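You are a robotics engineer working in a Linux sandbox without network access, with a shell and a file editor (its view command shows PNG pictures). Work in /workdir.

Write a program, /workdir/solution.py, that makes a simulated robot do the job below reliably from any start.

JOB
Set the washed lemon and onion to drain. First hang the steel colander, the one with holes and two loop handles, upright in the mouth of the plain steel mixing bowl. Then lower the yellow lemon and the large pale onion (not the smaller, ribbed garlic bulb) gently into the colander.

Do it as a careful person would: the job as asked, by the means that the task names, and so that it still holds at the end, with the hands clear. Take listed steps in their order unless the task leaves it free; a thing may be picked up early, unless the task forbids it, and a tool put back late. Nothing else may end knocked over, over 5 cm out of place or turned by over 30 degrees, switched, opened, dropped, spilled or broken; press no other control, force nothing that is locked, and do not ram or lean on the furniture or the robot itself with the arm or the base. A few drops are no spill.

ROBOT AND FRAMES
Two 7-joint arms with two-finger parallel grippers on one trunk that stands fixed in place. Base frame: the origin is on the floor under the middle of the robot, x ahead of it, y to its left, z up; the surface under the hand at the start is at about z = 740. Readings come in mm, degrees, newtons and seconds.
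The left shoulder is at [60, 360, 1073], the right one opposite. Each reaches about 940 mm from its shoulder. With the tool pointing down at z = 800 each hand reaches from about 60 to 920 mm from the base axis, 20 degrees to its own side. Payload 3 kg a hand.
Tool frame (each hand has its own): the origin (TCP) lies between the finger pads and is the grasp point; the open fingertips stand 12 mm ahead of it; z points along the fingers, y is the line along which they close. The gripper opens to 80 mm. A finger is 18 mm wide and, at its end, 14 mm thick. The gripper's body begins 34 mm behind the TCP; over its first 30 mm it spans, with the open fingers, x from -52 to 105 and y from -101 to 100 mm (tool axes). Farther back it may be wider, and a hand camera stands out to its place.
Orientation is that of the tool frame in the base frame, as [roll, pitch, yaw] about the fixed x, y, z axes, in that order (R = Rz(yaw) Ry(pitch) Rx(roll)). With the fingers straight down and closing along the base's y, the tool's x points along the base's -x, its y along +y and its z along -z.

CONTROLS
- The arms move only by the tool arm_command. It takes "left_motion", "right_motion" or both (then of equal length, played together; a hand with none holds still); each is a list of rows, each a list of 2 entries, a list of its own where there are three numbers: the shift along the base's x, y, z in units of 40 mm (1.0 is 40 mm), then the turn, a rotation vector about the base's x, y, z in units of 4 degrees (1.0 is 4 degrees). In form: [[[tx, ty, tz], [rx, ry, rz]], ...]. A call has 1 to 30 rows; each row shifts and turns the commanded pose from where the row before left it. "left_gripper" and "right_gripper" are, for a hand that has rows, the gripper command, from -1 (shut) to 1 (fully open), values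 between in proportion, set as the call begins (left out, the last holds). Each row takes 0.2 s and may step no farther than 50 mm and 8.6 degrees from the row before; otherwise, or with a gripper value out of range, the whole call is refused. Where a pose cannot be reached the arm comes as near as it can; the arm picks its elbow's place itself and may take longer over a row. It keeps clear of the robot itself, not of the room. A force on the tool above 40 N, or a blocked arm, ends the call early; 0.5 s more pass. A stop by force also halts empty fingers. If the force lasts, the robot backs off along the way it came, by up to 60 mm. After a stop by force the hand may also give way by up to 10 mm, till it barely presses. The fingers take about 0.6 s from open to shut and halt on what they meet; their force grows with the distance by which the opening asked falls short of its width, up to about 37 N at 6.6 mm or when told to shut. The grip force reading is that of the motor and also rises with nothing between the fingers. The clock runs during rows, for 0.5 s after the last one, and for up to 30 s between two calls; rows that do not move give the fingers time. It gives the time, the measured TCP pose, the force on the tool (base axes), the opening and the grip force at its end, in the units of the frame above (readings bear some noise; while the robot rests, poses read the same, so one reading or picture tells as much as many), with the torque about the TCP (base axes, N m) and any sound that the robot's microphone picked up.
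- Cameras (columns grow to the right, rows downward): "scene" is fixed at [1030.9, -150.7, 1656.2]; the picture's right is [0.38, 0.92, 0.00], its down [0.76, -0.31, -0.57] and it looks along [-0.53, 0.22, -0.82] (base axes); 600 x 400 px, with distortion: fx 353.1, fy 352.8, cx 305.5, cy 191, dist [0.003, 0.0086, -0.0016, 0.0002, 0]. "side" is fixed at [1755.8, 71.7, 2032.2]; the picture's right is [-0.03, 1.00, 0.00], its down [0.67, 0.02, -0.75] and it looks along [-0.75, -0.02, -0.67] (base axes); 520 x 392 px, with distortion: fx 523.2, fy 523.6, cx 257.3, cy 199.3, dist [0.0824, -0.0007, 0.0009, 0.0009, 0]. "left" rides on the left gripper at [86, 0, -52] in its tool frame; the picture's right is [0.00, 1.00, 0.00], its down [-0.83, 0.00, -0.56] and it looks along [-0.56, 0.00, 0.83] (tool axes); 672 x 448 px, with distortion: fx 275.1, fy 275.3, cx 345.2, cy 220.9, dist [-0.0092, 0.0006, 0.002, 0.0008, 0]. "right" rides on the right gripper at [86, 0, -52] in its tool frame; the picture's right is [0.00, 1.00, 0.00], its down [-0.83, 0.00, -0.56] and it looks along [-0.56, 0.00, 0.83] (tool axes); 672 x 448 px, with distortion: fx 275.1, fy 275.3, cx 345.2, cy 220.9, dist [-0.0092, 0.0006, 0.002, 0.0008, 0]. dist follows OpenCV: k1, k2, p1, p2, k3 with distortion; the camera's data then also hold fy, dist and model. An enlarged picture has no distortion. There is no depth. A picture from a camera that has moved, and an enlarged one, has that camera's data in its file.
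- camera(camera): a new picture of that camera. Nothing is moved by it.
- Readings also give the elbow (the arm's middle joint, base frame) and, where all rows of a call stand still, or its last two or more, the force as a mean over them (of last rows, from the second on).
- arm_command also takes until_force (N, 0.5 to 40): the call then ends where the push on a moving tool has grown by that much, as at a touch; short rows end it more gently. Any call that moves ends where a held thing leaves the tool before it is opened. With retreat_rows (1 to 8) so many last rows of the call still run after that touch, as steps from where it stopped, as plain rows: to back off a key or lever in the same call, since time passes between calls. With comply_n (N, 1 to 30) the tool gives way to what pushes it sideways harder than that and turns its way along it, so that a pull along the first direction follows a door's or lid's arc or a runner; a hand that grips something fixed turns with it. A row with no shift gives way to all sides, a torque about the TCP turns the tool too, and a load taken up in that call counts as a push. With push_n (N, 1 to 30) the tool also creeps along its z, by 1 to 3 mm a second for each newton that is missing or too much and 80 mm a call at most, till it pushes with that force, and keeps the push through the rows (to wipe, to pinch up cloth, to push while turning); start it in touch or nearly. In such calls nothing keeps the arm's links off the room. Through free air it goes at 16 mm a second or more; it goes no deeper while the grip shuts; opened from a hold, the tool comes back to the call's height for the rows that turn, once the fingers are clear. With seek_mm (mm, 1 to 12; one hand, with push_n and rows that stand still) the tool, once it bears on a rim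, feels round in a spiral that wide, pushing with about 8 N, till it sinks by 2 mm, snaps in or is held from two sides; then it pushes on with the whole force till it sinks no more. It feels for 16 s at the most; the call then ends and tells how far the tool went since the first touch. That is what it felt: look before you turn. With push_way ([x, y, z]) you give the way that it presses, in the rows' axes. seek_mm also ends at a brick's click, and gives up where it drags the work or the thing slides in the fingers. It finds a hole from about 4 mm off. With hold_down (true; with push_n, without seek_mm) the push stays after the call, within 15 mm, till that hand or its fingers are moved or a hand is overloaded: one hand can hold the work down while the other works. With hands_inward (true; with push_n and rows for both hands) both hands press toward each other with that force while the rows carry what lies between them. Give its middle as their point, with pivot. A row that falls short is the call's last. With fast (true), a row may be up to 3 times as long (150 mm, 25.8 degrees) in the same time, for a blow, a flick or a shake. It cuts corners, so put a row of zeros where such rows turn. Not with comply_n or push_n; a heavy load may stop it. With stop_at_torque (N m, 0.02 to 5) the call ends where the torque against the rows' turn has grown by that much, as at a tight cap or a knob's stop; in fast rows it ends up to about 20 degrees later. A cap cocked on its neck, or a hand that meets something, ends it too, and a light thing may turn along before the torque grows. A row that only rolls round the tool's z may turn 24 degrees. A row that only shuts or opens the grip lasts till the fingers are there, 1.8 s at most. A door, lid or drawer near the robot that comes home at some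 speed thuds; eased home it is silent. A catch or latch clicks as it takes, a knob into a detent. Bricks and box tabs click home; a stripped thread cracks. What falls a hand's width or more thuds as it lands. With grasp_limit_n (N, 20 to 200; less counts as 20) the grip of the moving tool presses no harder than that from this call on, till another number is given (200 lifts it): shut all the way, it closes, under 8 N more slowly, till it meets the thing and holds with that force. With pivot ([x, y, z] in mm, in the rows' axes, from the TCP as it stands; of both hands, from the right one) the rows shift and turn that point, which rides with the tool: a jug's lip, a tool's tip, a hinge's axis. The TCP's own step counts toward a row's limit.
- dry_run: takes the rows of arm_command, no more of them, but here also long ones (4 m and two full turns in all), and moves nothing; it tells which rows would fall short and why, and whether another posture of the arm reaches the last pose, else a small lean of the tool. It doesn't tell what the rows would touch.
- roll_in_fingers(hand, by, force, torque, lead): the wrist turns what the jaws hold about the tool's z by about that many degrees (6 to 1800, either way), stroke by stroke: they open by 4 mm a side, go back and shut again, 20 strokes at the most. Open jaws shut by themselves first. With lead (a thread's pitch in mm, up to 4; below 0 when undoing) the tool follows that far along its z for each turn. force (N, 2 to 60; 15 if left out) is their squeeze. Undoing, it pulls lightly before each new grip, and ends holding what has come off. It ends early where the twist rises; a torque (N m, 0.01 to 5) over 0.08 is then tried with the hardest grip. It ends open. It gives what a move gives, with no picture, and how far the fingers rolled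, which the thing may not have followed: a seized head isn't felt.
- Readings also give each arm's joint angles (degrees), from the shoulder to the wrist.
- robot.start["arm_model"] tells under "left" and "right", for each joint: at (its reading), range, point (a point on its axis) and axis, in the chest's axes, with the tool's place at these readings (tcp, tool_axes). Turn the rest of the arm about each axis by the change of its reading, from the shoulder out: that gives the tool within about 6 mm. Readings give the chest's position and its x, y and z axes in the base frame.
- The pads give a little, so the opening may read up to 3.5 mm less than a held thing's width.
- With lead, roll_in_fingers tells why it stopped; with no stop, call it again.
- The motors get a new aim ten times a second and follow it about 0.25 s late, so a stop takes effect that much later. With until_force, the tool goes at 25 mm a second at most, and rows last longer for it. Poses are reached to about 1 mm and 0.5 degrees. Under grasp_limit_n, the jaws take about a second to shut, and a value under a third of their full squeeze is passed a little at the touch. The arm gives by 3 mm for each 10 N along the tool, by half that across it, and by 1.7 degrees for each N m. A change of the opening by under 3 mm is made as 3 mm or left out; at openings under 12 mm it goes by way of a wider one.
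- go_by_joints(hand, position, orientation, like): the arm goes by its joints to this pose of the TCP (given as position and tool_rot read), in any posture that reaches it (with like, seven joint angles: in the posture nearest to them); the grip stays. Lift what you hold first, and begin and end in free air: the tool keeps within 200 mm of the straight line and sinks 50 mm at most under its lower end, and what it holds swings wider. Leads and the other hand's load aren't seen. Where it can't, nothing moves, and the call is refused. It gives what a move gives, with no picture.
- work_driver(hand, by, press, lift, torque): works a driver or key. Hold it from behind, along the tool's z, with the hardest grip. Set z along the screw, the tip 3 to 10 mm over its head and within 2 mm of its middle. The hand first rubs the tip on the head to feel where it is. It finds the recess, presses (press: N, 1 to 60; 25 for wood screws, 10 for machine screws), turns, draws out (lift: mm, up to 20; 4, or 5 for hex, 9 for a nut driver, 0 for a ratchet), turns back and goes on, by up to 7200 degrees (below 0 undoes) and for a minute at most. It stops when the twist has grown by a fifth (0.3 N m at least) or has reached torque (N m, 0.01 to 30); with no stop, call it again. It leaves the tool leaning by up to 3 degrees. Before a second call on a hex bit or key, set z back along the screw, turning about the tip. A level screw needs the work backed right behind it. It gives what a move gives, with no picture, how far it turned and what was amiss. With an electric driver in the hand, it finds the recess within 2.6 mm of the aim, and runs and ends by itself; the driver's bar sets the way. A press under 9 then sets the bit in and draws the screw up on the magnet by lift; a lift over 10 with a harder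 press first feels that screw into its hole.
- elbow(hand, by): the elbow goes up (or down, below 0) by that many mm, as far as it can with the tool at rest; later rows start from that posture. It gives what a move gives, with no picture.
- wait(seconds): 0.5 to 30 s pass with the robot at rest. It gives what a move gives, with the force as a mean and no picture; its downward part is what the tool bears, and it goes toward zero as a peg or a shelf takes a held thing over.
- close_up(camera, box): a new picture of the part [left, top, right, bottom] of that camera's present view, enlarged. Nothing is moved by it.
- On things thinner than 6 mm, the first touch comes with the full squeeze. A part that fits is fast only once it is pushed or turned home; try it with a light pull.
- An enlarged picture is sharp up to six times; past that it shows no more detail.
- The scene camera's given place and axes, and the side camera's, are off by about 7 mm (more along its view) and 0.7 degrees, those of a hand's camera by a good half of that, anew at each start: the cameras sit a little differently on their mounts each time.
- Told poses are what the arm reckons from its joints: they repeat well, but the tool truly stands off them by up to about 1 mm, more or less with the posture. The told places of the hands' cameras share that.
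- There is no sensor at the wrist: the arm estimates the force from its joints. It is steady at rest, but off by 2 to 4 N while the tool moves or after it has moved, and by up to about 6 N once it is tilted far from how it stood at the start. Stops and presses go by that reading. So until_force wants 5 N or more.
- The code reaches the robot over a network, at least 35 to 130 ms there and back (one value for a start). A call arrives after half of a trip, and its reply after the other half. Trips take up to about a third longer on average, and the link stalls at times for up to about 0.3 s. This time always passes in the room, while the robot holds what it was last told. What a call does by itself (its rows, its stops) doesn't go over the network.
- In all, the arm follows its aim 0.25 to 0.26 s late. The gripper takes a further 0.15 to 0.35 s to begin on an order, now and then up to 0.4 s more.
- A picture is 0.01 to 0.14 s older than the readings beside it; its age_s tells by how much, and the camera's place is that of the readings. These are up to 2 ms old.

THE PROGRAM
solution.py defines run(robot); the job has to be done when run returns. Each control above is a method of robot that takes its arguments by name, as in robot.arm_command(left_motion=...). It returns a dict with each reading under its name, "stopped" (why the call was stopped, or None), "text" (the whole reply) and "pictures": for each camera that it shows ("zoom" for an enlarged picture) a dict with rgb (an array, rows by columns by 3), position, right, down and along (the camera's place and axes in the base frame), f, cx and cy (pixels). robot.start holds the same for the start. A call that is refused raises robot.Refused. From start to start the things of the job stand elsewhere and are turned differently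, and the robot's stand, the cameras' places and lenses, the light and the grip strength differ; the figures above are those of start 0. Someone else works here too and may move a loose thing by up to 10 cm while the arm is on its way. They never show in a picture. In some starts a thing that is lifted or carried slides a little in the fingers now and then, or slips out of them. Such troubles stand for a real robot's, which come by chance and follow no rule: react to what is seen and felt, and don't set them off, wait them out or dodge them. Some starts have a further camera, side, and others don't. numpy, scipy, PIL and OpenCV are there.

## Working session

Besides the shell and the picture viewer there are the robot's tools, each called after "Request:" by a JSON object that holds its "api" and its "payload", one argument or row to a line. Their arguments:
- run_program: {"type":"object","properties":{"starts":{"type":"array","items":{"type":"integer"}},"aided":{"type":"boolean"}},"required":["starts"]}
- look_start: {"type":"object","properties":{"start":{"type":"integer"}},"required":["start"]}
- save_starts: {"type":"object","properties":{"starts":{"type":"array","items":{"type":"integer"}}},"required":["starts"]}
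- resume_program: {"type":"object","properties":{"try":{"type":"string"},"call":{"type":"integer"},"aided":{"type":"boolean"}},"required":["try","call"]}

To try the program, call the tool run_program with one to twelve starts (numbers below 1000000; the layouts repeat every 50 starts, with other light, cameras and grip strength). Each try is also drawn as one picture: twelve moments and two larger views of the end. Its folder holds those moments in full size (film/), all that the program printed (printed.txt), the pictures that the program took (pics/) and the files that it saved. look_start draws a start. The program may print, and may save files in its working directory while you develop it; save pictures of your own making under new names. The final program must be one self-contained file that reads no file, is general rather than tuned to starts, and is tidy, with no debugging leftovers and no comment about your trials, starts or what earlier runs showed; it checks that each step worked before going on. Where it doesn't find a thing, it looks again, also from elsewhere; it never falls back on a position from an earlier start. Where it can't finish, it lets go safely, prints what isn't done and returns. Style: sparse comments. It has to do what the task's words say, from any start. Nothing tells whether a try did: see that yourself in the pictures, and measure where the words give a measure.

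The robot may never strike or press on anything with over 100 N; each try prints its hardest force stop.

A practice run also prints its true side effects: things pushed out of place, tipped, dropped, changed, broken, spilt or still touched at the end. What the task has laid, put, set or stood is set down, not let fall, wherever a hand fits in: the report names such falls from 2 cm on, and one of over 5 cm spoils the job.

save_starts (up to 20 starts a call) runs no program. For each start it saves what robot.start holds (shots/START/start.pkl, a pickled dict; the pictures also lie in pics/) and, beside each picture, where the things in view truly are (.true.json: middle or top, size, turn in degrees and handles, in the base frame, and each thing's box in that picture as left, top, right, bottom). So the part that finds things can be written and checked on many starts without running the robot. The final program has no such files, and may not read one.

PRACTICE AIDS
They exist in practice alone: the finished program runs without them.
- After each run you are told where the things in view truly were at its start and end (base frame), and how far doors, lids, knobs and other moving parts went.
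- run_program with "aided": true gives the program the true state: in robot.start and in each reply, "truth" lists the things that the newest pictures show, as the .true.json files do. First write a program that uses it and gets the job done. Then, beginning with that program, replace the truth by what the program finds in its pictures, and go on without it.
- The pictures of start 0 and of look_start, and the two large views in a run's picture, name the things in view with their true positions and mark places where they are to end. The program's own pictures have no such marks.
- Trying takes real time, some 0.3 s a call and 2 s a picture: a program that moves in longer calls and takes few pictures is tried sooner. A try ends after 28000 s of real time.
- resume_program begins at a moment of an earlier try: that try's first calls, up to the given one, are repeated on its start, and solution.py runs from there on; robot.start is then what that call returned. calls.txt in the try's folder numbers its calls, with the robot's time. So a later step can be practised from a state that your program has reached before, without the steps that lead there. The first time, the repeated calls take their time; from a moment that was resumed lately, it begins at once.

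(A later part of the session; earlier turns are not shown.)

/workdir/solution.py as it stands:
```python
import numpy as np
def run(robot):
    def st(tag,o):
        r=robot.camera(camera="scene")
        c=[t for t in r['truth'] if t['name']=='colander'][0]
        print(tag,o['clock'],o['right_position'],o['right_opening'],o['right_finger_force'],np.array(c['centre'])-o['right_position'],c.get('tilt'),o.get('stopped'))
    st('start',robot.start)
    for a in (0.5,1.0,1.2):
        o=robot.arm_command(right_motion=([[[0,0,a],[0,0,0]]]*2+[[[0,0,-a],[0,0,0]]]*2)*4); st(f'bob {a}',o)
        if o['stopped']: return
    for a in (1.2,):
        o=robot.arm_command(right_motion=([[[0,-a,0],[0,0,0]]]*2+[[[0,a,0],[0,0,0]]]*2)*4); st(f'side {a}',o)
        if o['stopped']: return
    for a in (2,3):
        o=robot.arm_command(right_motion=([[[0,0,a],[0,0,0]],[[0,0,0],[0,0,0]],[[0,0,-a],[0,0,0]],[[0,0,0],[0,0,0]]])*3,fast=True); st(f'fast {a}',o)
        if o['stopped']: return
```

```bash
cd /workdir && ls && wc -l src/* && cat build.sh && cat src/1_head.py
```

```text
build.sh
dev
old
pics
runs
shots
solution.py
src
start0
view
  190 src/1_head.py
  342 src/2_vision.py
  153 src/3_hand.py
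  142 src/4_plan.py
  220 src/5_job.py
 1047 total
#!/bin/bash
# build.sh [dev]
cd /workdir
python3 - "$@" <<'PY'
import glob,sys
s='\n\n\n'.join(open(f).read().strip('\n') for f in sorted(glob.glob('src/*.py')))+'\n'
if 'dev' in sys.argv: s+=open('dev/spy.py').read()
open('solution.py','w').write(s); compile(s,'solution.py','exec'); print(len(s.splitlines()),'lines')
PY
"""Hang the colander in the mixing bowl, then lower the lemon and the onion into it.

Lengths are in mm and angles in degrees, in the base frame unless said otherwise.
A pose is a pair of position and rotation matrix.
"""
from dataclasses import dataclass, field, replace
from functools import cached_property
from itertools import islice, product

import cv2
import numpy as np
from scipy.optimize import least_squares
from scipy.spatial.transform import Rotation

TABLE = 740.0
UP = np.array([0.0, 0.0, 1.0])
DOWN = np.diag([-1.0, 1.0, -1.0])
ORIGIN = (np.zeros(3), np.eye(3))

# How high a thing's reference point is over the table that it stands on.
HEIGHTS = {"colander": 111.5, "bowl": 109.5, "lemon": 28.2, "onion": 29.0}
# Vessels, as (radius, height over the rim). The lip is the inner edge of the rim's flange.
LIPS = {"colander": (101.3, -2.1), "bowl": (107.7, -3.3)}
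WALLS = {"colander": np.array([(0, -92.5), (46, -92.5), (54, -89.5), (65, -80.5), (74.5, -70), (82, -59.5),
                               (89, -45), (94, -29.5), (97, -16.5), (99.5, -2.5), (104.5, -1)]),
         "bowl": np.array([(78, -80), (93, -60), (102, -40), (107, -20), (112.5, -1)])}
WALL_SLOPE = 12.0
HANDLE = np.array([(104, -30), (116, -29), (127, -26), (132, -19), (132, -6),
                   (132, 6), (132, 19), (127, 26), (116, 29), (104, 30)])
NESTED_RISE = 13.5
HANG_DIP = 2.5
MOST_TILT = 9.0
# Fruit: half axes, and the least and most yellowness, redness and brightness against the table top.
FRUITS = {"lemon": np.array([40.0, 29.0, 27.5]), "onion": np.array([36.8, 36.8, 32.0])}
HUES = {"lemon": ((0.6, 0.03, -0.9), (3.0, 0.42, 1.0)), "onion": ((0.17, 0.02, -0.75), (0.55, 0.18, 1.0))}
# The least and most opening that shows a thing is held, and the squeeze in N.
GRIPS = {"colander": (1.2, 12, 200), "lemon": (42, 72, 20), "onion": (60, 78.5, 28)}
# How far back from a grip the hand stops for another look.
STAGES = {"colander": (130, 36, 0), "lemon": (120, 55, 0), "onion": (120, 55, 0)}
# Where the left camera stands and what it looks at in a search, with heights over the table. The right one mirrors it.
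LOOKOUTS = [((500, 220, 520), (560, 220, 0)), ((630, 190, 450), (780, 190, 0)),
            ((480, 480, 460), (600, 620, 0)), ((420, 300, 400), (600, 0, 0))]
TRIES = 6

# How far a fit may shift and turn a thing, along and about x, y and z.
STANDING = np.array([50, 50, 0.5, 0.1, 0.1, 0.1])
ROUGH = np.array([50, 50, 4, 0.5, 0.5, 0.1])
LOOSE = np.array([30, 30, 10, 12, 12, 0.1])
PINCHED = np.array([5, 5, 5, 3, 15, 0.2])
LYING = np.array([30, 30, 0.5, 0.5, 0.5, 60])
CRADLED = np.array([30, 30, 4, 0.5, 0.5, 60])
GRIPPED = np.array([10, 2, 10, 1, 20, 10])

# The hand behind its fingers, as x, y and z ranges in the tool frame.
HAND_BOXES = [((-19, 19), (-95, 95), (-44, -34)), ((-20, 20), (-102, 102), (-111, -43)),
              ((-27, 27), (-50, 50), (-111, -50)), ((-52, -27), (-16, 16), (-88, -48)),
              ((72, 106), (-13, 13), (-80, -46))]
WRIST_BOX = ((-46, 46), (-46, 46), (-260, -105))
WRIST_RANGE = (235.0, 716.0)
WRIST_TURN = 140.0
CAMERA_MOUNT = np.array([86.0, 0.0, -52.0])
OPEN_PADS = np.array([(0.8, 44.8, 1.6), (0.8, -44.8, 1.6)])


class Unfinished(Exception):
    """A step can't be done."""


def unit(v):
    return v / np.linalg.norm(v, axis=-1, keepdims=True)


def turn(axis, angle):
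    return Rotation.from_euler(axis, angle, degrees=True).as_matrix()


def spin(vector):
    return Rotation.from_rotvec(vector, degrees=True).as_matrix()


def spin_of(matrix):
    return Rotation.from_matrix(matrix).as_rotvec(degrees=True)


def heading(angle):
    a = np.radians(angle)
    return np.stack([np.cos(a), np.sin(a), 0 * a], -1)


def bearing(v):
    return np.degrees(np.arctan2(v[1], v[0]))


def wrap(angle, period=360.0):
    return (angle + period / 2) % period - period / 2


def flat(v):
    return np.hypot(v[..., 0], v[..., 1])


def swing(axis):
    """The shortest rotation vector that takes the vertical to this axis."""
    about = np.cross(UP, axis)
    sine = np.linalg.norm(about)
    return about / max(sine, 1e-9) * np.degrees(np.arctan2(sine, axis[2]))


def alike(pose, other, distance, angle):
    return np.linalg.norm(pose[0] - other[0]) < distance and np.linalg.norm(spin_of(pose[1] @ other[1].T)) < angle


def corners(box, pose):
    return pose[0] + np.array(list(product(*box))) @ pose[1].T


def finger_boxes(opening):
    inner = opening / 2
    finger = [((-9, 9), (inner, inner + 14), (-6, 12)), ((-10, 10), (inner + 6, inner + 20), (-22, -6)),
              ((-10, 10), (inner + 12, inner + 26), (-34, -20))]
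    return np.array(finger + [(x, (-y[1], -y[0]), z) for x, y, z in finger], float)


def hand_boxes(opening):
    return np.vstack([HAND_BOXES, finger_boxes(opening)])


@dataclass
class Thing:
    """A vessel by the middle of its rim, or a fruit by its middle.

    The colander's handles and the lemon's long axis lie along the frame's x.
    The score tells how much of its outline a fit found, from 0 to 1.
    """
    kind: str
    centre: np.ndarray
    frame: np.ndarray = field(default_factory=lambda: np.eye(3))
    score: float = 0.0

    @property
    def tilt(self):
        return np.linalg.norm(swing(self.frame[:, 2]))

    @property
    def rise(self):
        return self.centre[2] - TABLE - HEIGHTS[self.kind]

    def distance(self, other):
        return np.linalg.norm(self.centre - other.centre)

    def place(self, points):
        return self.centre + points @ self.frame.T

    def ring(self, radius, height, angles):
        return self.place(radius * heading(angles) + height * UP)

    def outline(self, eye, angles):
        """Points on a vessel's lip, or on the edge of a fruit as seen from the eye."""
        if self.kind in LIPS:
            return self.ring(*LIPS[self.kind], angles)
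        shape = self.frame * FRUITS[self.kind] @ self.frame.T
        eye = np.linalg.solve(shape, eye - self.centre)
        square = max(eye @ eye, 1.1)
        circle = heading(angles) @ spin(swing(unit(eye))).T * np.sqrt(1 - 1 / square) + eye / square
        return self.centre + circle @ shape

    def carried(self, begin, end):
        """Where the thing is once a frame fixed to it has gone from one pose to the other."""
        rotation = end[1] @ begin[1].T
        return replace(self, centre=end[0] + rotation @ (self.centre - begin[0]), frame=rotation @ self.frame)

    def nudged(self, change, pivot=None):
        """Shifted and turned by six numbers, in the pivot's axes or about its own middle."""
        origin, axes = pivot or (self.centre, np.eye(3))
        return self.carried((origin, axes), (origin + axes @ change[:3], axes @ spin(change[3:])))

    def surface(self):
        if self.kind in FRUITS:
            circle = heading(np.arange(0, 360, 15.0))
            ball = np.vstack([np.cos(a) * circle + np.sin(a) * UP for a in np.radians(range(-75, 76, 25))])
            return self.place(ball * (FRUITS[self.kind] + [3, 0, 2]))
        points = [self.ring(radius + 2, height + 1, np.arange(0, 360, 4.0)) for radius, height in WALLS[self.kind]]
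        if self.kind == "colander":
            loop = np.c_[HANDLE, np.zeros(len(HANDLE))]
            points.append(self.place(np.vstack([loop, -loop])))
        return np.vstack(points)


def standing(kind, place):
    return Thing(kind, np.array([place[0], place[1], TABLE + HEIGHTS[kind]]))
```

```bash
cd /workdir && ls src && cat src/2_*.py
```

```text
1_head.py
2_vision.py
3_hand.py
4_plan.py
5_job.py
def sample(image, pixels):
    rows = pixels.reshape(-1, pixels.shape[-2], 2).astype(np.float32)
    values = cv2.remap(image, rows[..., 0], rows[..., 1], cv2.INTER_LINEAR, borderMode=cv2.BORDER_REPLICATE)
    return values.reshape(pixels.shape[:-1] + image.shape[2:])


def blur(image, sigma):
    return cv2.GaussianBlur(image, (0, 0), sigma)


def soften(misses, scale):
    """Residuals under which a least-squares fit pays little heed to outliers."""
    return scale * np.sign(misses) * np.sqrt(np.log1p((misses / scale) ** 2))


def peaks(scores, count, spacing):
    """(row, column) of the highest local maxima."""
    tops = np.argwhere((scores > 0) & (scores == cv2.dilate(scores, np.ones((spacing, spacing), np.uint8))))
    return tops[np.argsort(-scores[tuple(tops.T)])[:count]]


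def plane_grid(centre, frame, reach, pitch):
    ticks = np.arange(-reach, reach + pitch / 2, pitch)
    return centre + np.stack(np.meshgrid(ticks, ticks), -1) @ frame[:, :2].T


@dataclass
class Camera:
    """What is learnt about a hand's camera.

    That is its place in the tool frame, its turn on the mount, the hues in which it sees the table top,
    and the brightest that each pixel has been while the fingers were open.
    """
    mount: np.ndarray = field(default_factory=CAMERA_MOUNT.copy)
    twist: np.ndarray = field(default_factory=lambda: np.eye(3))
    white: np.ndarray | None = None
    brightest: np.ndarray | float = 0.0
    calibrated: bool = False


class View:
    """A picture from a hand's camera, with the fingers masked out."""

    def __init__(self, picture, camera, pose, opening):
        self.camera, self.pose = camera, pose
        self.rgb = np.asarray(picture["rgb"], np.float32)
        self.told_axes = np.array([picture["right"], picture["down"], picture["along"]], float)
        self.focal, self.middle = picture["f"], np.array([picture["cx"], picture["cy"]])
        self.dist = np.array(picture.get("dist", [0.0] * 4)[:4])
        self.grey = blur(self.rgb.mean(2), 0.6) + 25
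        self.mask = np.zeros(self.grey.shape, np.float32)
        self.mask[2:-2, 2:-2] = 1
        if opening > 79:
            camera.brightest = np.maximum(camera.brightest, self.rgb.max(2))
        for box in finger_boxes(opening):
            self.hide(corners(box + [-2, 2], pose))

    @property
    def position(self):
        return self.pose[0] + self.pose[1] @ self.camera.mount

    @property
    def axes(self):
        return self.camera.twist @ self.told_axes

    def distort(self, plane):
        k1, k2, p1, p2 = self.dist
        square = (plane ** 2).sum(-1, keepdims=True)
        return plane * (1 + k1 * square + k2 * square ** 2 + 2 * plane @ [[p2], [p1]]) + square * [p2, p1]

    def project(self, points):
        local = (points - self.position) @ self.axes.T
        plane = np.clip(local[..., :2] / np.maximum(local[..., 2:], 1e-3), -3, 3)
        return self.middle + self.focal * self.distort(plane)

    def rays(self, pixels):
        plane = (pixels - self.middle) / self.focal
        plane = 2 * plane - self.distort(plane)
        return unit(plane @ self.axes[:2] + self.axes[2])

    def on_level(self, pixels, height):
        rays = self.rays(pixels)
        return self.position + rays * (height - self.position[2]) / np.minimum(rays[..., 2:], -0.05)

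    def hide(self, points):
        cv2.fillConvexPoly(self.mask, cv2.convexHull(self.project(points).astype(np.int32)), 0)
        return self

    def shows(self, pixels):
        return sample(self.mask, pixels) > 0.99

    @cached_property
    def hues(self):
        """Yellowness, redness and brightness as logarithms, against the bare table top."""
        red, green, blue = cv2.split(np.log(blur(self.rgb, 0.8) + 10))
        hues = np.dstack([(red + green) / 2 - blue, red - green, green])
        if self.camera.white is None:
            pixels = self.project(plane_grid(np.array([660, self.position[1], TABLE]), np.eye(3), 240, 8))
            table = sample(hues, pixels)[self.shows(pixels)]
            self.camera.white = np.median(table[table[:, 0] <= np.percentile(table[:, 0], 35)], 0)
        return hues - self.camera.white


def find_pads(view):
    """The pixels of the two open finger pads, which alone stay dark in all views, or None."""
    brightest = blur(view.camera.brightest, 0.7)
    found = []
    for left, top in view.project(view.pose[0] + OPEN_PADS @ view.pose[1].T).astype(int) - 80:
        patch = brightest[top:top + 160, left:left + 160]
        dark = (patch < 1.65 * cv2.boxFilter(patch, -1, (25, 41)).min()).astype(np.uint8)
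        _, _, stats, middles = cv2.connectedComponentsWithStats(cv2.morphologyEx(dark, cv2.MORPH_OPEN, np.ones((7, 7))))
        found += [middle + (left, top) for (_, _, width, height, area), middle in zip(stats[1:], middles[1:])
                  if 58 < height < 92 and 0.62 < width / height < 0.95 and 0.44 < area / height ** 2 < 0.66][:1]
    return np.array(found) if len(found) == 2 else None


def find_edges(view, thing, reach):
    """Edges within reach of the thing's expected outline.

    Gives their angles round the outline, their pixels and normals, and the share of the outline in view.
    Offsets along the normals count in pixels, or in mm where those are the larger.
    """
    angles = np.arange(0, 360, 3.0)
    before, pixels, after = (view.project(thing.outline(view.position, angles + step)) for step in (-1, 0, 1))
    along = unit(after - before + 1e-9)
    normals = along[:, ::-1] * [-1, 1]
    sizes = np.clip(view.focal / ((thing.outline(view.position, angles) - view.position) @ view.axes[2]), 1, 4)[:, None]
    offsets = np.arange(-reach - 1, reach + 1.1, 0.5)
    lines = pixels[:, None] + offsets[:, None] * (normals * sizes)[:, None]
    if thing.kind in LIPS:
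        grey = np.median([sample(view.grey, lines + step * along[:, None]) for step in (-4, -2, 0, 2, 4)], 0)
        contrast = np.maximum(grey[:, 4:] - grey[:, :-4], 0) / grey.mean(1, keepdims=True)
    else:
        hues = np.mean([sample(view.hues, lines + step * (along * sizes)[:, None]) for step in (-1.5, 0, 1.5)], 0)
        hues = np.minimum(hues, 0.6) * [2, 2, 0.7]
        contrast = np.linalg.norm(hues[:, 4:] - hues[:, :-4], axis=-1)
    offsets = offsets[2:-2]
    best = (np.sqrt(contrast) * np.exp(-(offsets / reach) ** 2 / 2)).argmax(1)
    shown = view.shows(lines).all(1)
    found = shown & (contrast[np.arange(len(best)), best] > 0.1)
    pixels = pixels + offsets[best, None] * normals * sizes
    return angles[found], pixels[found], (normals / sizes)[found], shown.mean()


def fruit_coloured(view, kind, pixels):
    hues, (least, most) = sample(view.hues, pixels), HUES[kind]
    return ((hues > least) & (hues < most)).all(-1)


def edge_misses(views, edges, thing):
    return np.concatenate([((view.project(thing.outline(view.position, angles)) - pixels) * normals).sum(1)
                           for view, (angles, pixels, normals, _) in zip(views, edges)])


def fit(views, guess, freedom, pivot=None, change=(0, 0, 0, 0, 0, 0)):
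    """Fit a thing's outline to the views, setting out from the guess as nudged by change."""
    def misses(change):
        return np.r_[soften(edge_misses(views, edges, guess.nudged(change, pivot)), reach / 4) / 3, change / freedom]

    change = np.array(change, float)
    for reach in (12, 8, 5, 4) if guess.kind in LIPS else (8, 6, 4, 4):
        edges = [find_edges(view, guess.nudged(change, pivot), reach) for view in views]
        change = least_squares(misses, change, max_nfev=6).x
    thing = guess.nudged(change, pivot)
    edges = [find_edges(view, thing, 5) for view in views]
    matched = abs(edge_misses(views, edges, thing)) < (1.4 if thing.kind in LIPS else 2.0)
    thing.score = matched.sum() / 120 / max(sum(edge[3] for edge in edges), 0.2)
    if thing.kind in FRUITS:
        pixels = views[0].project(thing.place(plane_grid(*ORIGIN, 0.5, 0.1) * FRUITS[thing.kind]))
        shown = views[0].shows(pixels)
        thing.score *= min(1.0, (fruit_coloured(views[0], thing.kind, pixels) & shown).sum() / max(0.8 * shown.sum(), 20))
    return thing


def best_of(things):
    return max(things, key=lambda thing: thing.score)


def rim_places(view, guess, reach):
    """The likeliest places for a rim like the guess, in its plane and within reach of it."""
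    radius = LIPS[guess.kind][0]
    grid = plane_grid(guess.centre, guess.frame, reach + 120, 2.0)
    spokes = plane_grid(*ORIGIN, 120, 2.0) / radius
    ring = np.exp(-((flat(spokes) - 1) / 0.025) ** 2)
    ring /= ring.sum()
    pixels = view.project(grid)
    slopes, mask = np.gradient(blur(np.log(sample(view.grey, pixels)), 0.8))[::-1], view.shows(pixels) * 1.0
    weight = mask / (np.hypot(*slopes) + 0.05)
    votes = sum(cv2.filter2D(slopes[i] * weight, -1, ring * spokes[..., i]) for i in (0, 1))
    scores = (votes / (cv2.filter2D(mask, -1, ring) + 0.25))[60:-60, 60:-60]
    return [replace(guess, centre=grid[row + 60, column + 60]) for row, column in peaks(scores, 4, 15)]


def is_steel(view, vessel):
    pixels = view.project(np.vstack([vessel.ring(radius, 0, np.arange(0, 360, 6.0)) for radius in (70, 80, 90)]))
    inside = sample(view.hues, pixels)[view.shows(pixels)]
    return len(inside) > 0 and np.median(abs(inside[:, :2]).sum(1)) < 0.28


def has_holes(view, vessel):
    floor = plane_grid(vessel.place(-92 * UP), vessel.frame, 20, 1.0)
    shade = np.log(sample(view.grey, view.project(floor)))
    return np.std(shade - blur(shade, 3)) > 0.012


def with_handles(views, colander):
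    """The colander, turned about its axis to where the wire handles are seen."""
    steps = np.linspace(0.7, len(HANDLE) - 1.7, 30)
    wire = np.stack([np.interp(steps, range(len(HANDLE)), column) for column in HANDLE.T], -1)
    normals = unit(np.gradient(wire, axis=0))[:, ::-1] * [-1, 1]
    strips = np.dstack([wire[:, None] + np.arange(-4, 5)[:, None] * normals[:, None], np.full((30, 9), -2.0)])
    points = colander.place(np.array([strips @ turn("z", angle).T for angle in range(0, 360, 2)]))
    scores = 0
    for view in views:
        pixels = view.project(points)
        colours = np.log(sample(view.rgb, pixels) + 25)
        bends = 2 * colours[:, :, 2:-2] - colours[:, :, :-4] - colours[:, :, 4:]
        ridges = np.log(np.linalg.norm(bends, axis=-1).max(2) + 0.02)
        scores = scores + (np.minimum(ridges - np.median(ridges), 1.5) * view.shows(pixels).all(2)).sum(1)
    return replace(colander, frame=colander.frame @ turn("z", 2 * (scores[:90] + scores[90:]).argmax()))


def spot_fruit(view, guess, reach, freedom):
    """The fruit of the guess's kind that best fits the view, about level with the guess and within reach of it."""
    grid = plane_grid(guess.centre, np.eye(3), reach + 60, 2.0)
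    pixels = view.project(grid)
    coloured = (fruit_coloured(view, guess.kind, pixels) & view.shows(pixels)) * 1.0
    radius = FRUITS[guess.kind].mean() / 2
    scores = (blur(coloured, 0.6 * radius) - blur(coloured, radius) - 0.08)[30:-30, 30:-30]
    fits = [fit([view], Thing(guess.kind, grid[row + 30, column + 30], turn("z", angle)), freedom)
            for row, column in peaks(scores, 5, 15) for angle in ((0, 60, 120) if guess.kind == "lemon" else (0,))]
    return best_of(fits + [replace(guess, score=0.0)])


def sightings(view, guess, reach):
    """What looks like the guess and stands on the table within reach of it, the likeliest first."""
    if guess.kind in FRUITS:
        things = [spot_fruit(view, guess, reach, LYING)]
    else:
        things = [fit([view], place, ROUGH) for place in rim_places(view, guess, reach)]
        things = [replace(thing, score=thing.score * is_steel(view, thing) * (1 - abs(thing.rise) / 100)
                          * (1 if has_holes(view, thing) == (guess.kind == "colander") else 0.75)) for thing in things]
    return sorted((thing for thing in things if thing.score > 0.5), key=lambda thing: -thing.score)


def likeliest(view, lead, reach):
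    """What comes nearest to the lead's look within reach of it, or None."""
    if lead.kind in FRUITS:
        things = sightings(view, standing(lead.kind, lead.centre), reach)
    else:
        things = [fit([view], place, ROUGH) for place in rim_places(view, replace(lead, frame=np.eye(3)), reach)]
    return best_of(things) if things else None


def calibrate(views, guess):
    """Fit the camera's mount to its open pads and to a standing vessel as seen in differently turned views."""
    view, camera = views[0], views[0].camera
    rims = [best_of(fit([each], place, ROUGH) for place in [guess, *rim_places(each, guess, 30)]) for each in views]
    edges = [find_edges(each, rim, 4) for each, rim in zip(views, rims)]
    pads = find_pads(view)

    def misses(values):
        camera.twist, camera.mount = spin(values[:3]), CAMERA_MOUNT + values[3:6]
        rim_misses = edge_misses(views, edges, standing(guess.kind, guess.centre[:2] + values[6:]))
        pad_misses = [] if pads is None else view.project(view.pose[0] + OPEN_PADS @ view.pose[1].T) - pads
        return np.r_[soften(rim_misses, 2) / 4, 2 * np.ravel(pad_misses), values[:3] / 0.5, values[3:6] / 4]

    if min(rim.score for rim in rims) > 0.8:
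        camera.calibrated = (misses(least_squares(misses, np.zeros(8)).x) ** 2).sum() < 100
        if not camera.calibrated:
            misses(np.zeros(8))


def recognise(views, guess, in_bowl):
    """The thing as fitted to several views, or None if they don't bear the guess out."""
    if guess.kind in FRUITS:
        fruit = fit(views, guess, CRADLED)
        if abs(fruit.rise) < 8:
            fruit = fit(views, guess, LYING)
        return fruit if fruit.score > 0.65 and -8 < fruit.rise < 30 else None
    colander = guess.kind == "colander"
    vessel = fit(views, standing(guess.kind, guess.centre), STANDING)
    if colander and vessel.score < 0.85:
        vessel = best_of([vessel] + [fit(views, guess, LOOSE, change=np.r_[0, 0, 0, tilt * heading(angle)])
                                     for tilt, angle in product((4, 12, 24), range(0, 360, 60))])
    # Fruit in the colander tints its steel.
    steel = in_bowl or is_steel(views[0], vessel)
    if vessel.score < 0.7 or vessel.rise < -6 or not steel or has_holes(views[0], vessel) != colander:
        return None
    return with_handles(views, vessel) if colander else vessel


def fruit_in(views, colander):
    found = []
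    for kind in FRUITS:
        guesses = [spot_fruit(view, Thing(kind, colander.centre - 60 * UP), 70, CRADLED) for view in views[:2]]
        fruit = best_of(guesses)
        if fruit.score > 0.45 and flat(fruit.centre - colander.centre) < 75:
            found.append(fruit)
    return found


def slid(view, load, pose):
    """The load anew if it is seen to have slid in the fingers, or None."""
    if load.kind in FRUITS:
        found = fit([view], load, GRIPPED, pose)
        return found if found.score > 0.6 and found.distance(load) > 8 else None
    found = best_of(fit([view], load, PINCHED, pose, (0, 0, 0, 0, angle, 0)) for angle in (0, -10, 10))
    return found if found.score > 0.7 and not alike((found.centre, found.frame), (load.centre, load.frame), 12, 5) else None


def drift(own, side, vessel, closely):
    """How far the vessel has moved over the table, or None if it isn't seen.

    The view from the side finds it anywhere, but roughly. The carrying hand's own is exact while it is high up.
    """
    def near(view, guess):
        return [fit([view], guess, STANDING, change=np.r_[8 * heading(angle), 0, 0, 0]) for angle in range(0, 360, 60)]

    rough = best_of(near(side, vessel) + [fit([side], place, STANDING) for place in rim_places(side, vessel, 130)])
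    exact = best_of(near(own, rough if rough.score > 0.65 else vessel))
    if exact.score > 0.85 and (closely or rough.score <= 0.65):
        found, tolerance = exact, 4 if closely else 12
    elif rough.score > 0.65:
        found, tolerance = rough, 12
    else:
        return None
    return (found.centre - vessel.centre) * [1, 1, 0] * (found.distance(vessel) > tolerance)


def find_clutter(views, fruit):
    """The tops of the columns round the fruit through which no view sees the bare table top."""
    feet = plane_grid(np.r_[fruit.centre[:2], TABLE], np.eye(3), 150, 10).reshape(-1, 3)
    feet = feet[flat(feet - fruit.centre) > 55]
    points = feet + np.arange(5, 130, 10)[:, None, None] * UP
    filled = np.ones(points.shape[:2], bool)
    for view in views:
        pixels = view.project(points)
        yellow, red, bright = np.moveaxis(sample(view.hues, pixels), -1, 0)
        filled &= ~(view.shows(pixels) & (abs(yellow) + abs(red) < 0.07) & (bright > -0.6))
    heights = 10 * filled.cumprod(0).sum(0)
    return (feet + heights[:, None] * UP)[heights > 0]
```

```bash
cd /workdir && cat src/3_hand.py src/4_plan.py
```

```text
def backed(pose, distance):
    return pose[0] - distance * pose[1][:, 2], pose[1]


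def shifted(pose, shift):
    return pose[0] + shift, pose[1]


def camera_pose(eye, target, yaw):
    """The pose whose camera stands at eye and sees target clear of the fingers."""
    rotation = spin(swing(unit(eye - target))) @ turn("z", yaw) @ turn("y", 26) @ DOWN
    return eye - rotation @ CAMERA_MOUNT, rotation


class Hand:
    """One arm with its gripper and camera. pose is where the TCP is, aim where it was told to be."""

    def __init__(self, robot, name):
        self.robot, self.name, self.camera = robot, name, Camera()
        self.side = 1 if name == "left" else -1
        start = robot.start
        joint = np.array(start["arm_model"][name]["point"][1])
        self.shoulder = np.array(start["chest position"]) + joint @ np.array(start["chest axes"])
        self.read(start)
        self.aim = self.pose
        self.held = self.taken_at = None

    def read(self, reply):
        self.pose = np.array(reply[f"{self.name}_position"], float), turn("xyz", reply[f"{self.name}_tool_rot"])
        self.opening = reply[f"{self.name}_opening"]

    def look(self):
        return View(self.robot.camera(camera=self.name)["pictures"][self.name], self.camera, self.pose, self.opening)

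    def mid_yaw(self, position):
        return bearing(position - self.shoulder) - 45 * self.side

    def split(self, pose):
        """A pose's yaw, within the wrist's range, its lean, and how far the yaw is off mid-range."""
        lean = swing(-pose[1][:, 2])
        off = wrap(bearing(spin(-lean) @ -pose[1][:, 0]) - self.mid_yaw(pose[0]))
        return self.mid_yaw(pose[0]) + off, lean, abs(off)

    def wrist(self, pose):
        along = pose[1][..., 2]
        flange = pose[0] - 207 * along
        back = self.shoulder - flange
        return flange + 88 * unit(back - (back * along).sum(-1, keepdims=True) * along)

    def overreach(self, pose):
        """By how much the wrist would be too near to the shoulder or too far from it."""
        distance = np.linalg.norm(self.wrist(pose) - self.shoulder, axis=-1)
        return np.maximum(WRIST_RANGE[0] - distance, distance - WRIST_RANGE[1])

    def may_reach(self, pose):
        return self.overreach(pose) < 0 and self.split(pose)[2] < WRIST_TURN

    def rows(self, poses, step, step_angle, ease):
        rows, last = [], self.aim
        for goal in poses:
            begin = last
            (yaw0, lean0, _), (yaw1, lean1, _) = self.split(begin), self.split(goal)
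            size = max(np.linalg.norm(goal[0] - begin[0]) / step,
                       (abs(yaw1 - yaw0) + np.linalg.norm(lean1 - lean0)) / step_angle)
            paces = np.ones(max(1, int(np.ceil(size))))
            if ease and size > 1:
                paces = np.r_[0.4, paces, 0.4]
            for s in np.cumsum(paces) / paces.sum():
                pose = (begin[0] + s * (goal[0] - begin[0]),
                        spin(lean0 + s * (lean1 - lean0)) @ turn("z", yaw0 + s * (yaw1 - yaw0)) @ DOWN)
                rows.append([((pose[0] - last[0]) / 40).tolist(), (spin_of(pose[1] @ last[1].T) / 4).tolist()])
                last = pose
        return rows

    def reaches(self, *poses):
        if not all(self.may_reach(pose) for pose in poses):
            return False
        try:
            reply = self.robot.dry_run(**{f"{self.name}_motion": self.rows(poses, 400, 45, False)})
        except self.robot.Refused:
            return False
        return "fall short" not in reply["text"]

    def is_at(self, pose):
        return alike(self.pose, pose, 3, 2.5)

    def command(self, rows, opening=None, **options):
        if opening is not None:
            options[f"{self.name}_gripper"] = min(opening, 80) / 40 - 1
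        reply = self.robot.arm_command(**{f"{self.name}_motion": rows}, **options)
        self.read(reply)
        if reply["stopped"]:
            self.aim = self.pose
        return not reply["stopped"]

    def move(self, *poses, step=35.0, **options):
        """Go through the poses; tells whether the last was reached without a stop."""
        for _ in range(2):
            rows = self.rows(poses, step, 7.5, "until_force" not in options)
            if not all(self.command(rows[first:first + 30], **options) for first in range(0, len(rows), 30)):
                return False
            if self.is_at(poses[-1]):
                self.aim = poses[-1]
                return True
            self.aim, poses = self.pose, poses[-1:]
        return False

    def aloft(self, pose):
        """The pose raised into the free air over the things on the table."""
        height = TABLE + (255 if self.held and self.held.kind == "colander" else 200)
        return shifted(pose, max(0.0, height - pose[0][2]) * UP)

    def travel(self, pose, **options):
        way = [self.aloft(end) for end in (self.aim, pose) if self.aloft(end)[0][2] > end[0][2] + 5]
        return self.move(*way, pose, step=25 if self.held else 38, **options)

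    def park(self):
        rest = self.shoulder + [320, 70 * self.side, 50], DOWN
        if not self.is_at(rest):
            self.travel(rest)

    def grip(self, opening, **options):
        self.command([[[0, 0, 0], [0, 0, 0]]] * 5, opening, **options)

    def take(self, thing):
        """Shut on a thing, given in the tool frame; open again if the opening shows that it isn't held."""
        opening = self.opening
        self.held, self.taken_at = thing, self.aim
        self.grip(0, grasp_limit_n=GRIPS[thing.kind][2])
        if not self.holds():
            self.held = None
            self.grip(opening)
        return self.holds()

    def holds(self):
        return self.held is not None and GRIPS[self.held.kind][0] < self.opening < GRIPS[self.held.kind][1]

    def load(self, pose=None):
        return self.held.carried(ORIGIN, pose or self.pose)

    def release_opening(self):
        return 26 if self.held.kind == "colander" else min(80, self.opening + 10)

    def release(self):
        self.grip(self.release_opening() if self.holds() else 40)
        self.held = None
        self.move(backed(self.aim, 30), step=8)

    def put_back(self):
        if self.holds():
            self.travel(shifted(self.taken_at, 60 * UP))
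            self.move(shifted(self.aim, (self.taken_at[0][2] - self.aim[0][2]) * UP), step=3, until_force=5)
        self.release()
@dataclass(order=True)
class Plan:
    """A pose for a hand, with the opening for a grip or, for a release, how much lower it may feel its way."""
    cost: float
    pose: tuple = field(compare=False)
    opening: float = 0.0
    depth: float = 0.0


def strain(hand, pose):
    """A cost for coming near the ends of the arm's reach or of the wrist's turn."""
    off = hand.split(pose)[2]
    return max(0, hand.overreach(pose) + 60) / 3 + off / 12 + max(0, off - 110)


def box_edges(boxes, spacing):
    points = []
    for box in boxes:
        ticks = [np.linspace(low, high, int(np.ceil((high - low) / spacing)) + 1) for low, high in box]
        grid = np.stack(np.meshgrid(*ticks), -1).reshape(-1, 3)
        points.append(grid[((grid == box[:, 0]) | (grid == box[:, 1])).sum(1) >= 2])
    return np.vstack(points)


def hand_gaps(hand, pose, opening, points):
    """Each point's distance from the hand on its way in along its z, and from the forearm with its wrist motor."""
    boxes = np.vstack([hand_boxes(opening), [WRIST_BOX]])
    boxes[:, 2, 0] = -260
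    local = ((points - pose[0]) @ pose[1])[:, None]
    beyond = np.maximum(boxes[..., 0] - local, local - boxes[..., 1])
    gaps = (np.linalg.norm(np.maximum(beyond, 0), axis=2) + np.minimum(beyond.max(2), 0)).min(1)
    wrist = hand.wrist(pose)
    forearm = unit(hand.shoulder + 150 * UP - wrist)
    motor = wrist + 80 * hand.side * unit(np.cross(forearm, pose[1][:, 2]))
    for end, length in ((wrist, 300), (motor, 120)):
        nearest = end + np.clip((points - end) @ forearm, 0, length)[:, None] * forearm
        gaps = np.minimum(gaps, np.linalg.norm(points - nearest, axis=1) - 68)
    return gaps


def lowest(pose, opening):
    return pose[0][2] + (hand_boxes(opening) * pose[1][2][:, None]).min(2).sum(1).min()


def plan_pinches(hand, colander, bowl):
    """Pinches of the colander's wall, clear of its handles and with the flange behind the pads."""
    plans, solid = [], bowl.surface()
    for angle, flip in product(np.arange(0, 360, 10.0), (90, -90)):
        off_side = abs(wrap(angle - 90, 180))
        pose = (colander.ring(98.0, -11.5, angle),
                colander.frame @ turn("z", angle) @ turn("y", WALL_SLOPE) @ turn("z", flip) @ DOWN)
        if off_side > 50 or not hand.may_reach(pose) or lowest(pose, 36) < TABLE + 8:
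            continue
        gap = min(hand_gaps(hand, pose, opening, solid).min() for opening in (36, 3))
        hangs = plan_hangs(hand, colander.carried(pose, ORIGIN), pose, bowl)
        if gap > 0 and hangs:
            cost = off_side / 2 + max(0, 30 - gap) - pose[0][2] + strain(hand, pose) + hangs[0].cost / 2
            plans.append(Plan(cost, pose, opening=36))
    return sorted(plans)


def plan_hangs(hand, held, start, bowl):
    """Poses that hold the colander in the bowl's mouth, as low as the outer finger allows."""
    plans = []
    outward = unit(-held.centre @ held.frame * [1, 1, 0])
    dip = spin(HANG_DIP * np.cross(outward, UP))
    for angle in range(0, 360, 10):
        rotation = turn("z", angle) @ dip @ held.frame.T
        pose = (bowl.centre + NESTED_RISE * UP - rotation @ held.centre, rotation)
        pose = shifted(pose, max(0.0, bowl.centre[2] + 2 - lowest(pose, 3)) * UP)
        if hand.may_reach(pose):
            plans.append(Plan(strain(hand, pose) + abs(hand.split(pose)[0] - hand.split(start)[0]) / 4, pose))
    return sorted(plans)


def plan_grasps(hand, fruit, solid, clutter):
    """Grasps of a fruit round its widest part. For the onion the hand leans, to clear its pointed top."""
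    solid = np.vstack([solid[flat(solid - fruit.centre) < 380][::2], solid[:1]])
    lemon = fruit.kind == "lemon"
    pitches = (-30, -15, 0, 12, 22, 30, 38) if lemon else (-44, -36, -30, 30, 35, 38)
    plans = []
    for yaw, pitch, roll in product(range(0, 360, 10), pitches, (0, -8, 8, -15, 15, -21, 21)):
        if lemon:
            askew = abs(wrap(yaw - bearing(fruit.frame[:, 0]), 180))
            opening, depth = min(80, 74 + askew / 5), 1.0 + np.hypot(pitch, roll) / 15
            cost = askew ** 2 / 40 + abs(pitch) / 4 + abs(roll) / 2
        else:
            opening, depth = 80, np.interp(abs(pitch), (30, 35, 38), (9.0, 5.5, 4.5))
            cost = 3 * depth + abs(pitch - 10) / 6 + abs(roll) / 2
        rotation = turn("z", yaw) @ turn("y", pitch) @ turn("x", roll) @ DOWN
        pose = (fruit.centre - depth * rotation[:, 2], rotation)
        headroom = lowest(pose, opening) - TABLE - max(0.0, fruit.rise - 5)
        if cost > 80 or headroom < 2.5 or not hand.may_reach(pose):
            continue
        gap = hand_gaps(hand, pose, opening, solid).min()
        if gap > 2:
            cost += max(0, 15 - gap) ** 2 / 4 + max(0, 8 - headroom)
            cost += hand.split(pose)[2] / 12 + max(0, hand.overreach(pose) + 14)
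            cost += 2 * np.sqrt(np.clip(8 - hand_gaps(hand, pose, opening, clutter), 0, 20).sum())
            plans.append(Plan(cost, pose, opening=opening))
    return sorted(plans)


def resting_heights(points, inside, margin):
    """How high sets of points must be lifted to clear the colander and the fruit inside, in its frame."""
    ground = np.interp(flat(points) + margin, *WALLS["colander"].T) + margin
    for fruit in inside:
        half, turned = FRUITS[fruit.kind] + margin, turn("z", bearing(fruit.frame[:, 0]))
        cap = 1 - (((points - fruit.centre) @ turned[:, :2] / half[:2]) ** 2).sum(-1)
        ground = np.maximum(ground, np.where(cap > 0, fruit.centre[2] + half[2] * np.sqrt(abs(cap)), -np.inf))
    return (ground - points[..., 2]).max(-1)


def plan_releases(hand, colander, inside):
    """Poses that bring the held fruit lowest into the colander.

    The hand is as wide as the colander, so it has to lean: one end dips in, the other stays over the rim.
    A first fruit goes to one side, to leave room for the second.
    """
    inside = [fruit.carried((colander.centre, colander.frame), ORIGIN) for fruit in inside]
    body = box_edges(hand_boxes(hand.release_opening() + 5), 6) - hand.held.centre
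    skin = hand.held.surface() - hand.held.centre
    mid_yaw = hand.mid_yaw(colander.centre) - bearing(colander.frame[:, 0])
    yaw_now = hand.split(hand.aim)[0] - hand.mid_yaw(colander.centre)
    limits = np.array([50, 50, WRIST_TURN - 20, 24, 24])
    random = np.random.default_rng(0)
    trials = random.uniform(-limits, limits, (2000, 5))
    for spread in (0.12, 0.08, 0.05, 0.03, 0.02, 0.01):
        local = turn("ZXY", trials[:, 2:] + [mid_yaw, 0, 0]) @ DOWN
        places = np.c_[trials[:, :2], np.zeros(len(trials))]
        rest = resting_heights(places[:, None] + skin @ local.swapaxes(1, 2), inside, 0.0)
        limit = resting_heights(places[:, None] + body @ local.swapaxes(1, 2), inside, 3.0)
        middles = colander.place(places + np.outer(np.maximum(rest, limit), UP))
        rotations = colander.frame @ local
        positions = middles - rotations @ hand.held.centre
        costs = (middles[:, 2] + np.maximum(limit - rest, 0) / 4 + flat(trials[:, 3:]) / 10
                 + abs(trials[:, 2] - yaw_now) / 50 + np.maximum(hand.overreach((positions, rotations)) + 20, 0)
                 + (0 if inside else np.maximum(35 - flat(places), 0)))
        best = np.argsort(costs)[:60]
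        trials = np.vstack([trials[best], np.repeat(trials[best], 8, 0) + spread * limits * random.normal(size=(480, 5))])
        trials = np.clip(trials, -limits, limits)
    return [Plan(costs[i], (positions[i], rotations[i]), depth=np.clip(rest[i] - limit[i] + 3, 3, 10)) for i in best[::6]]
```

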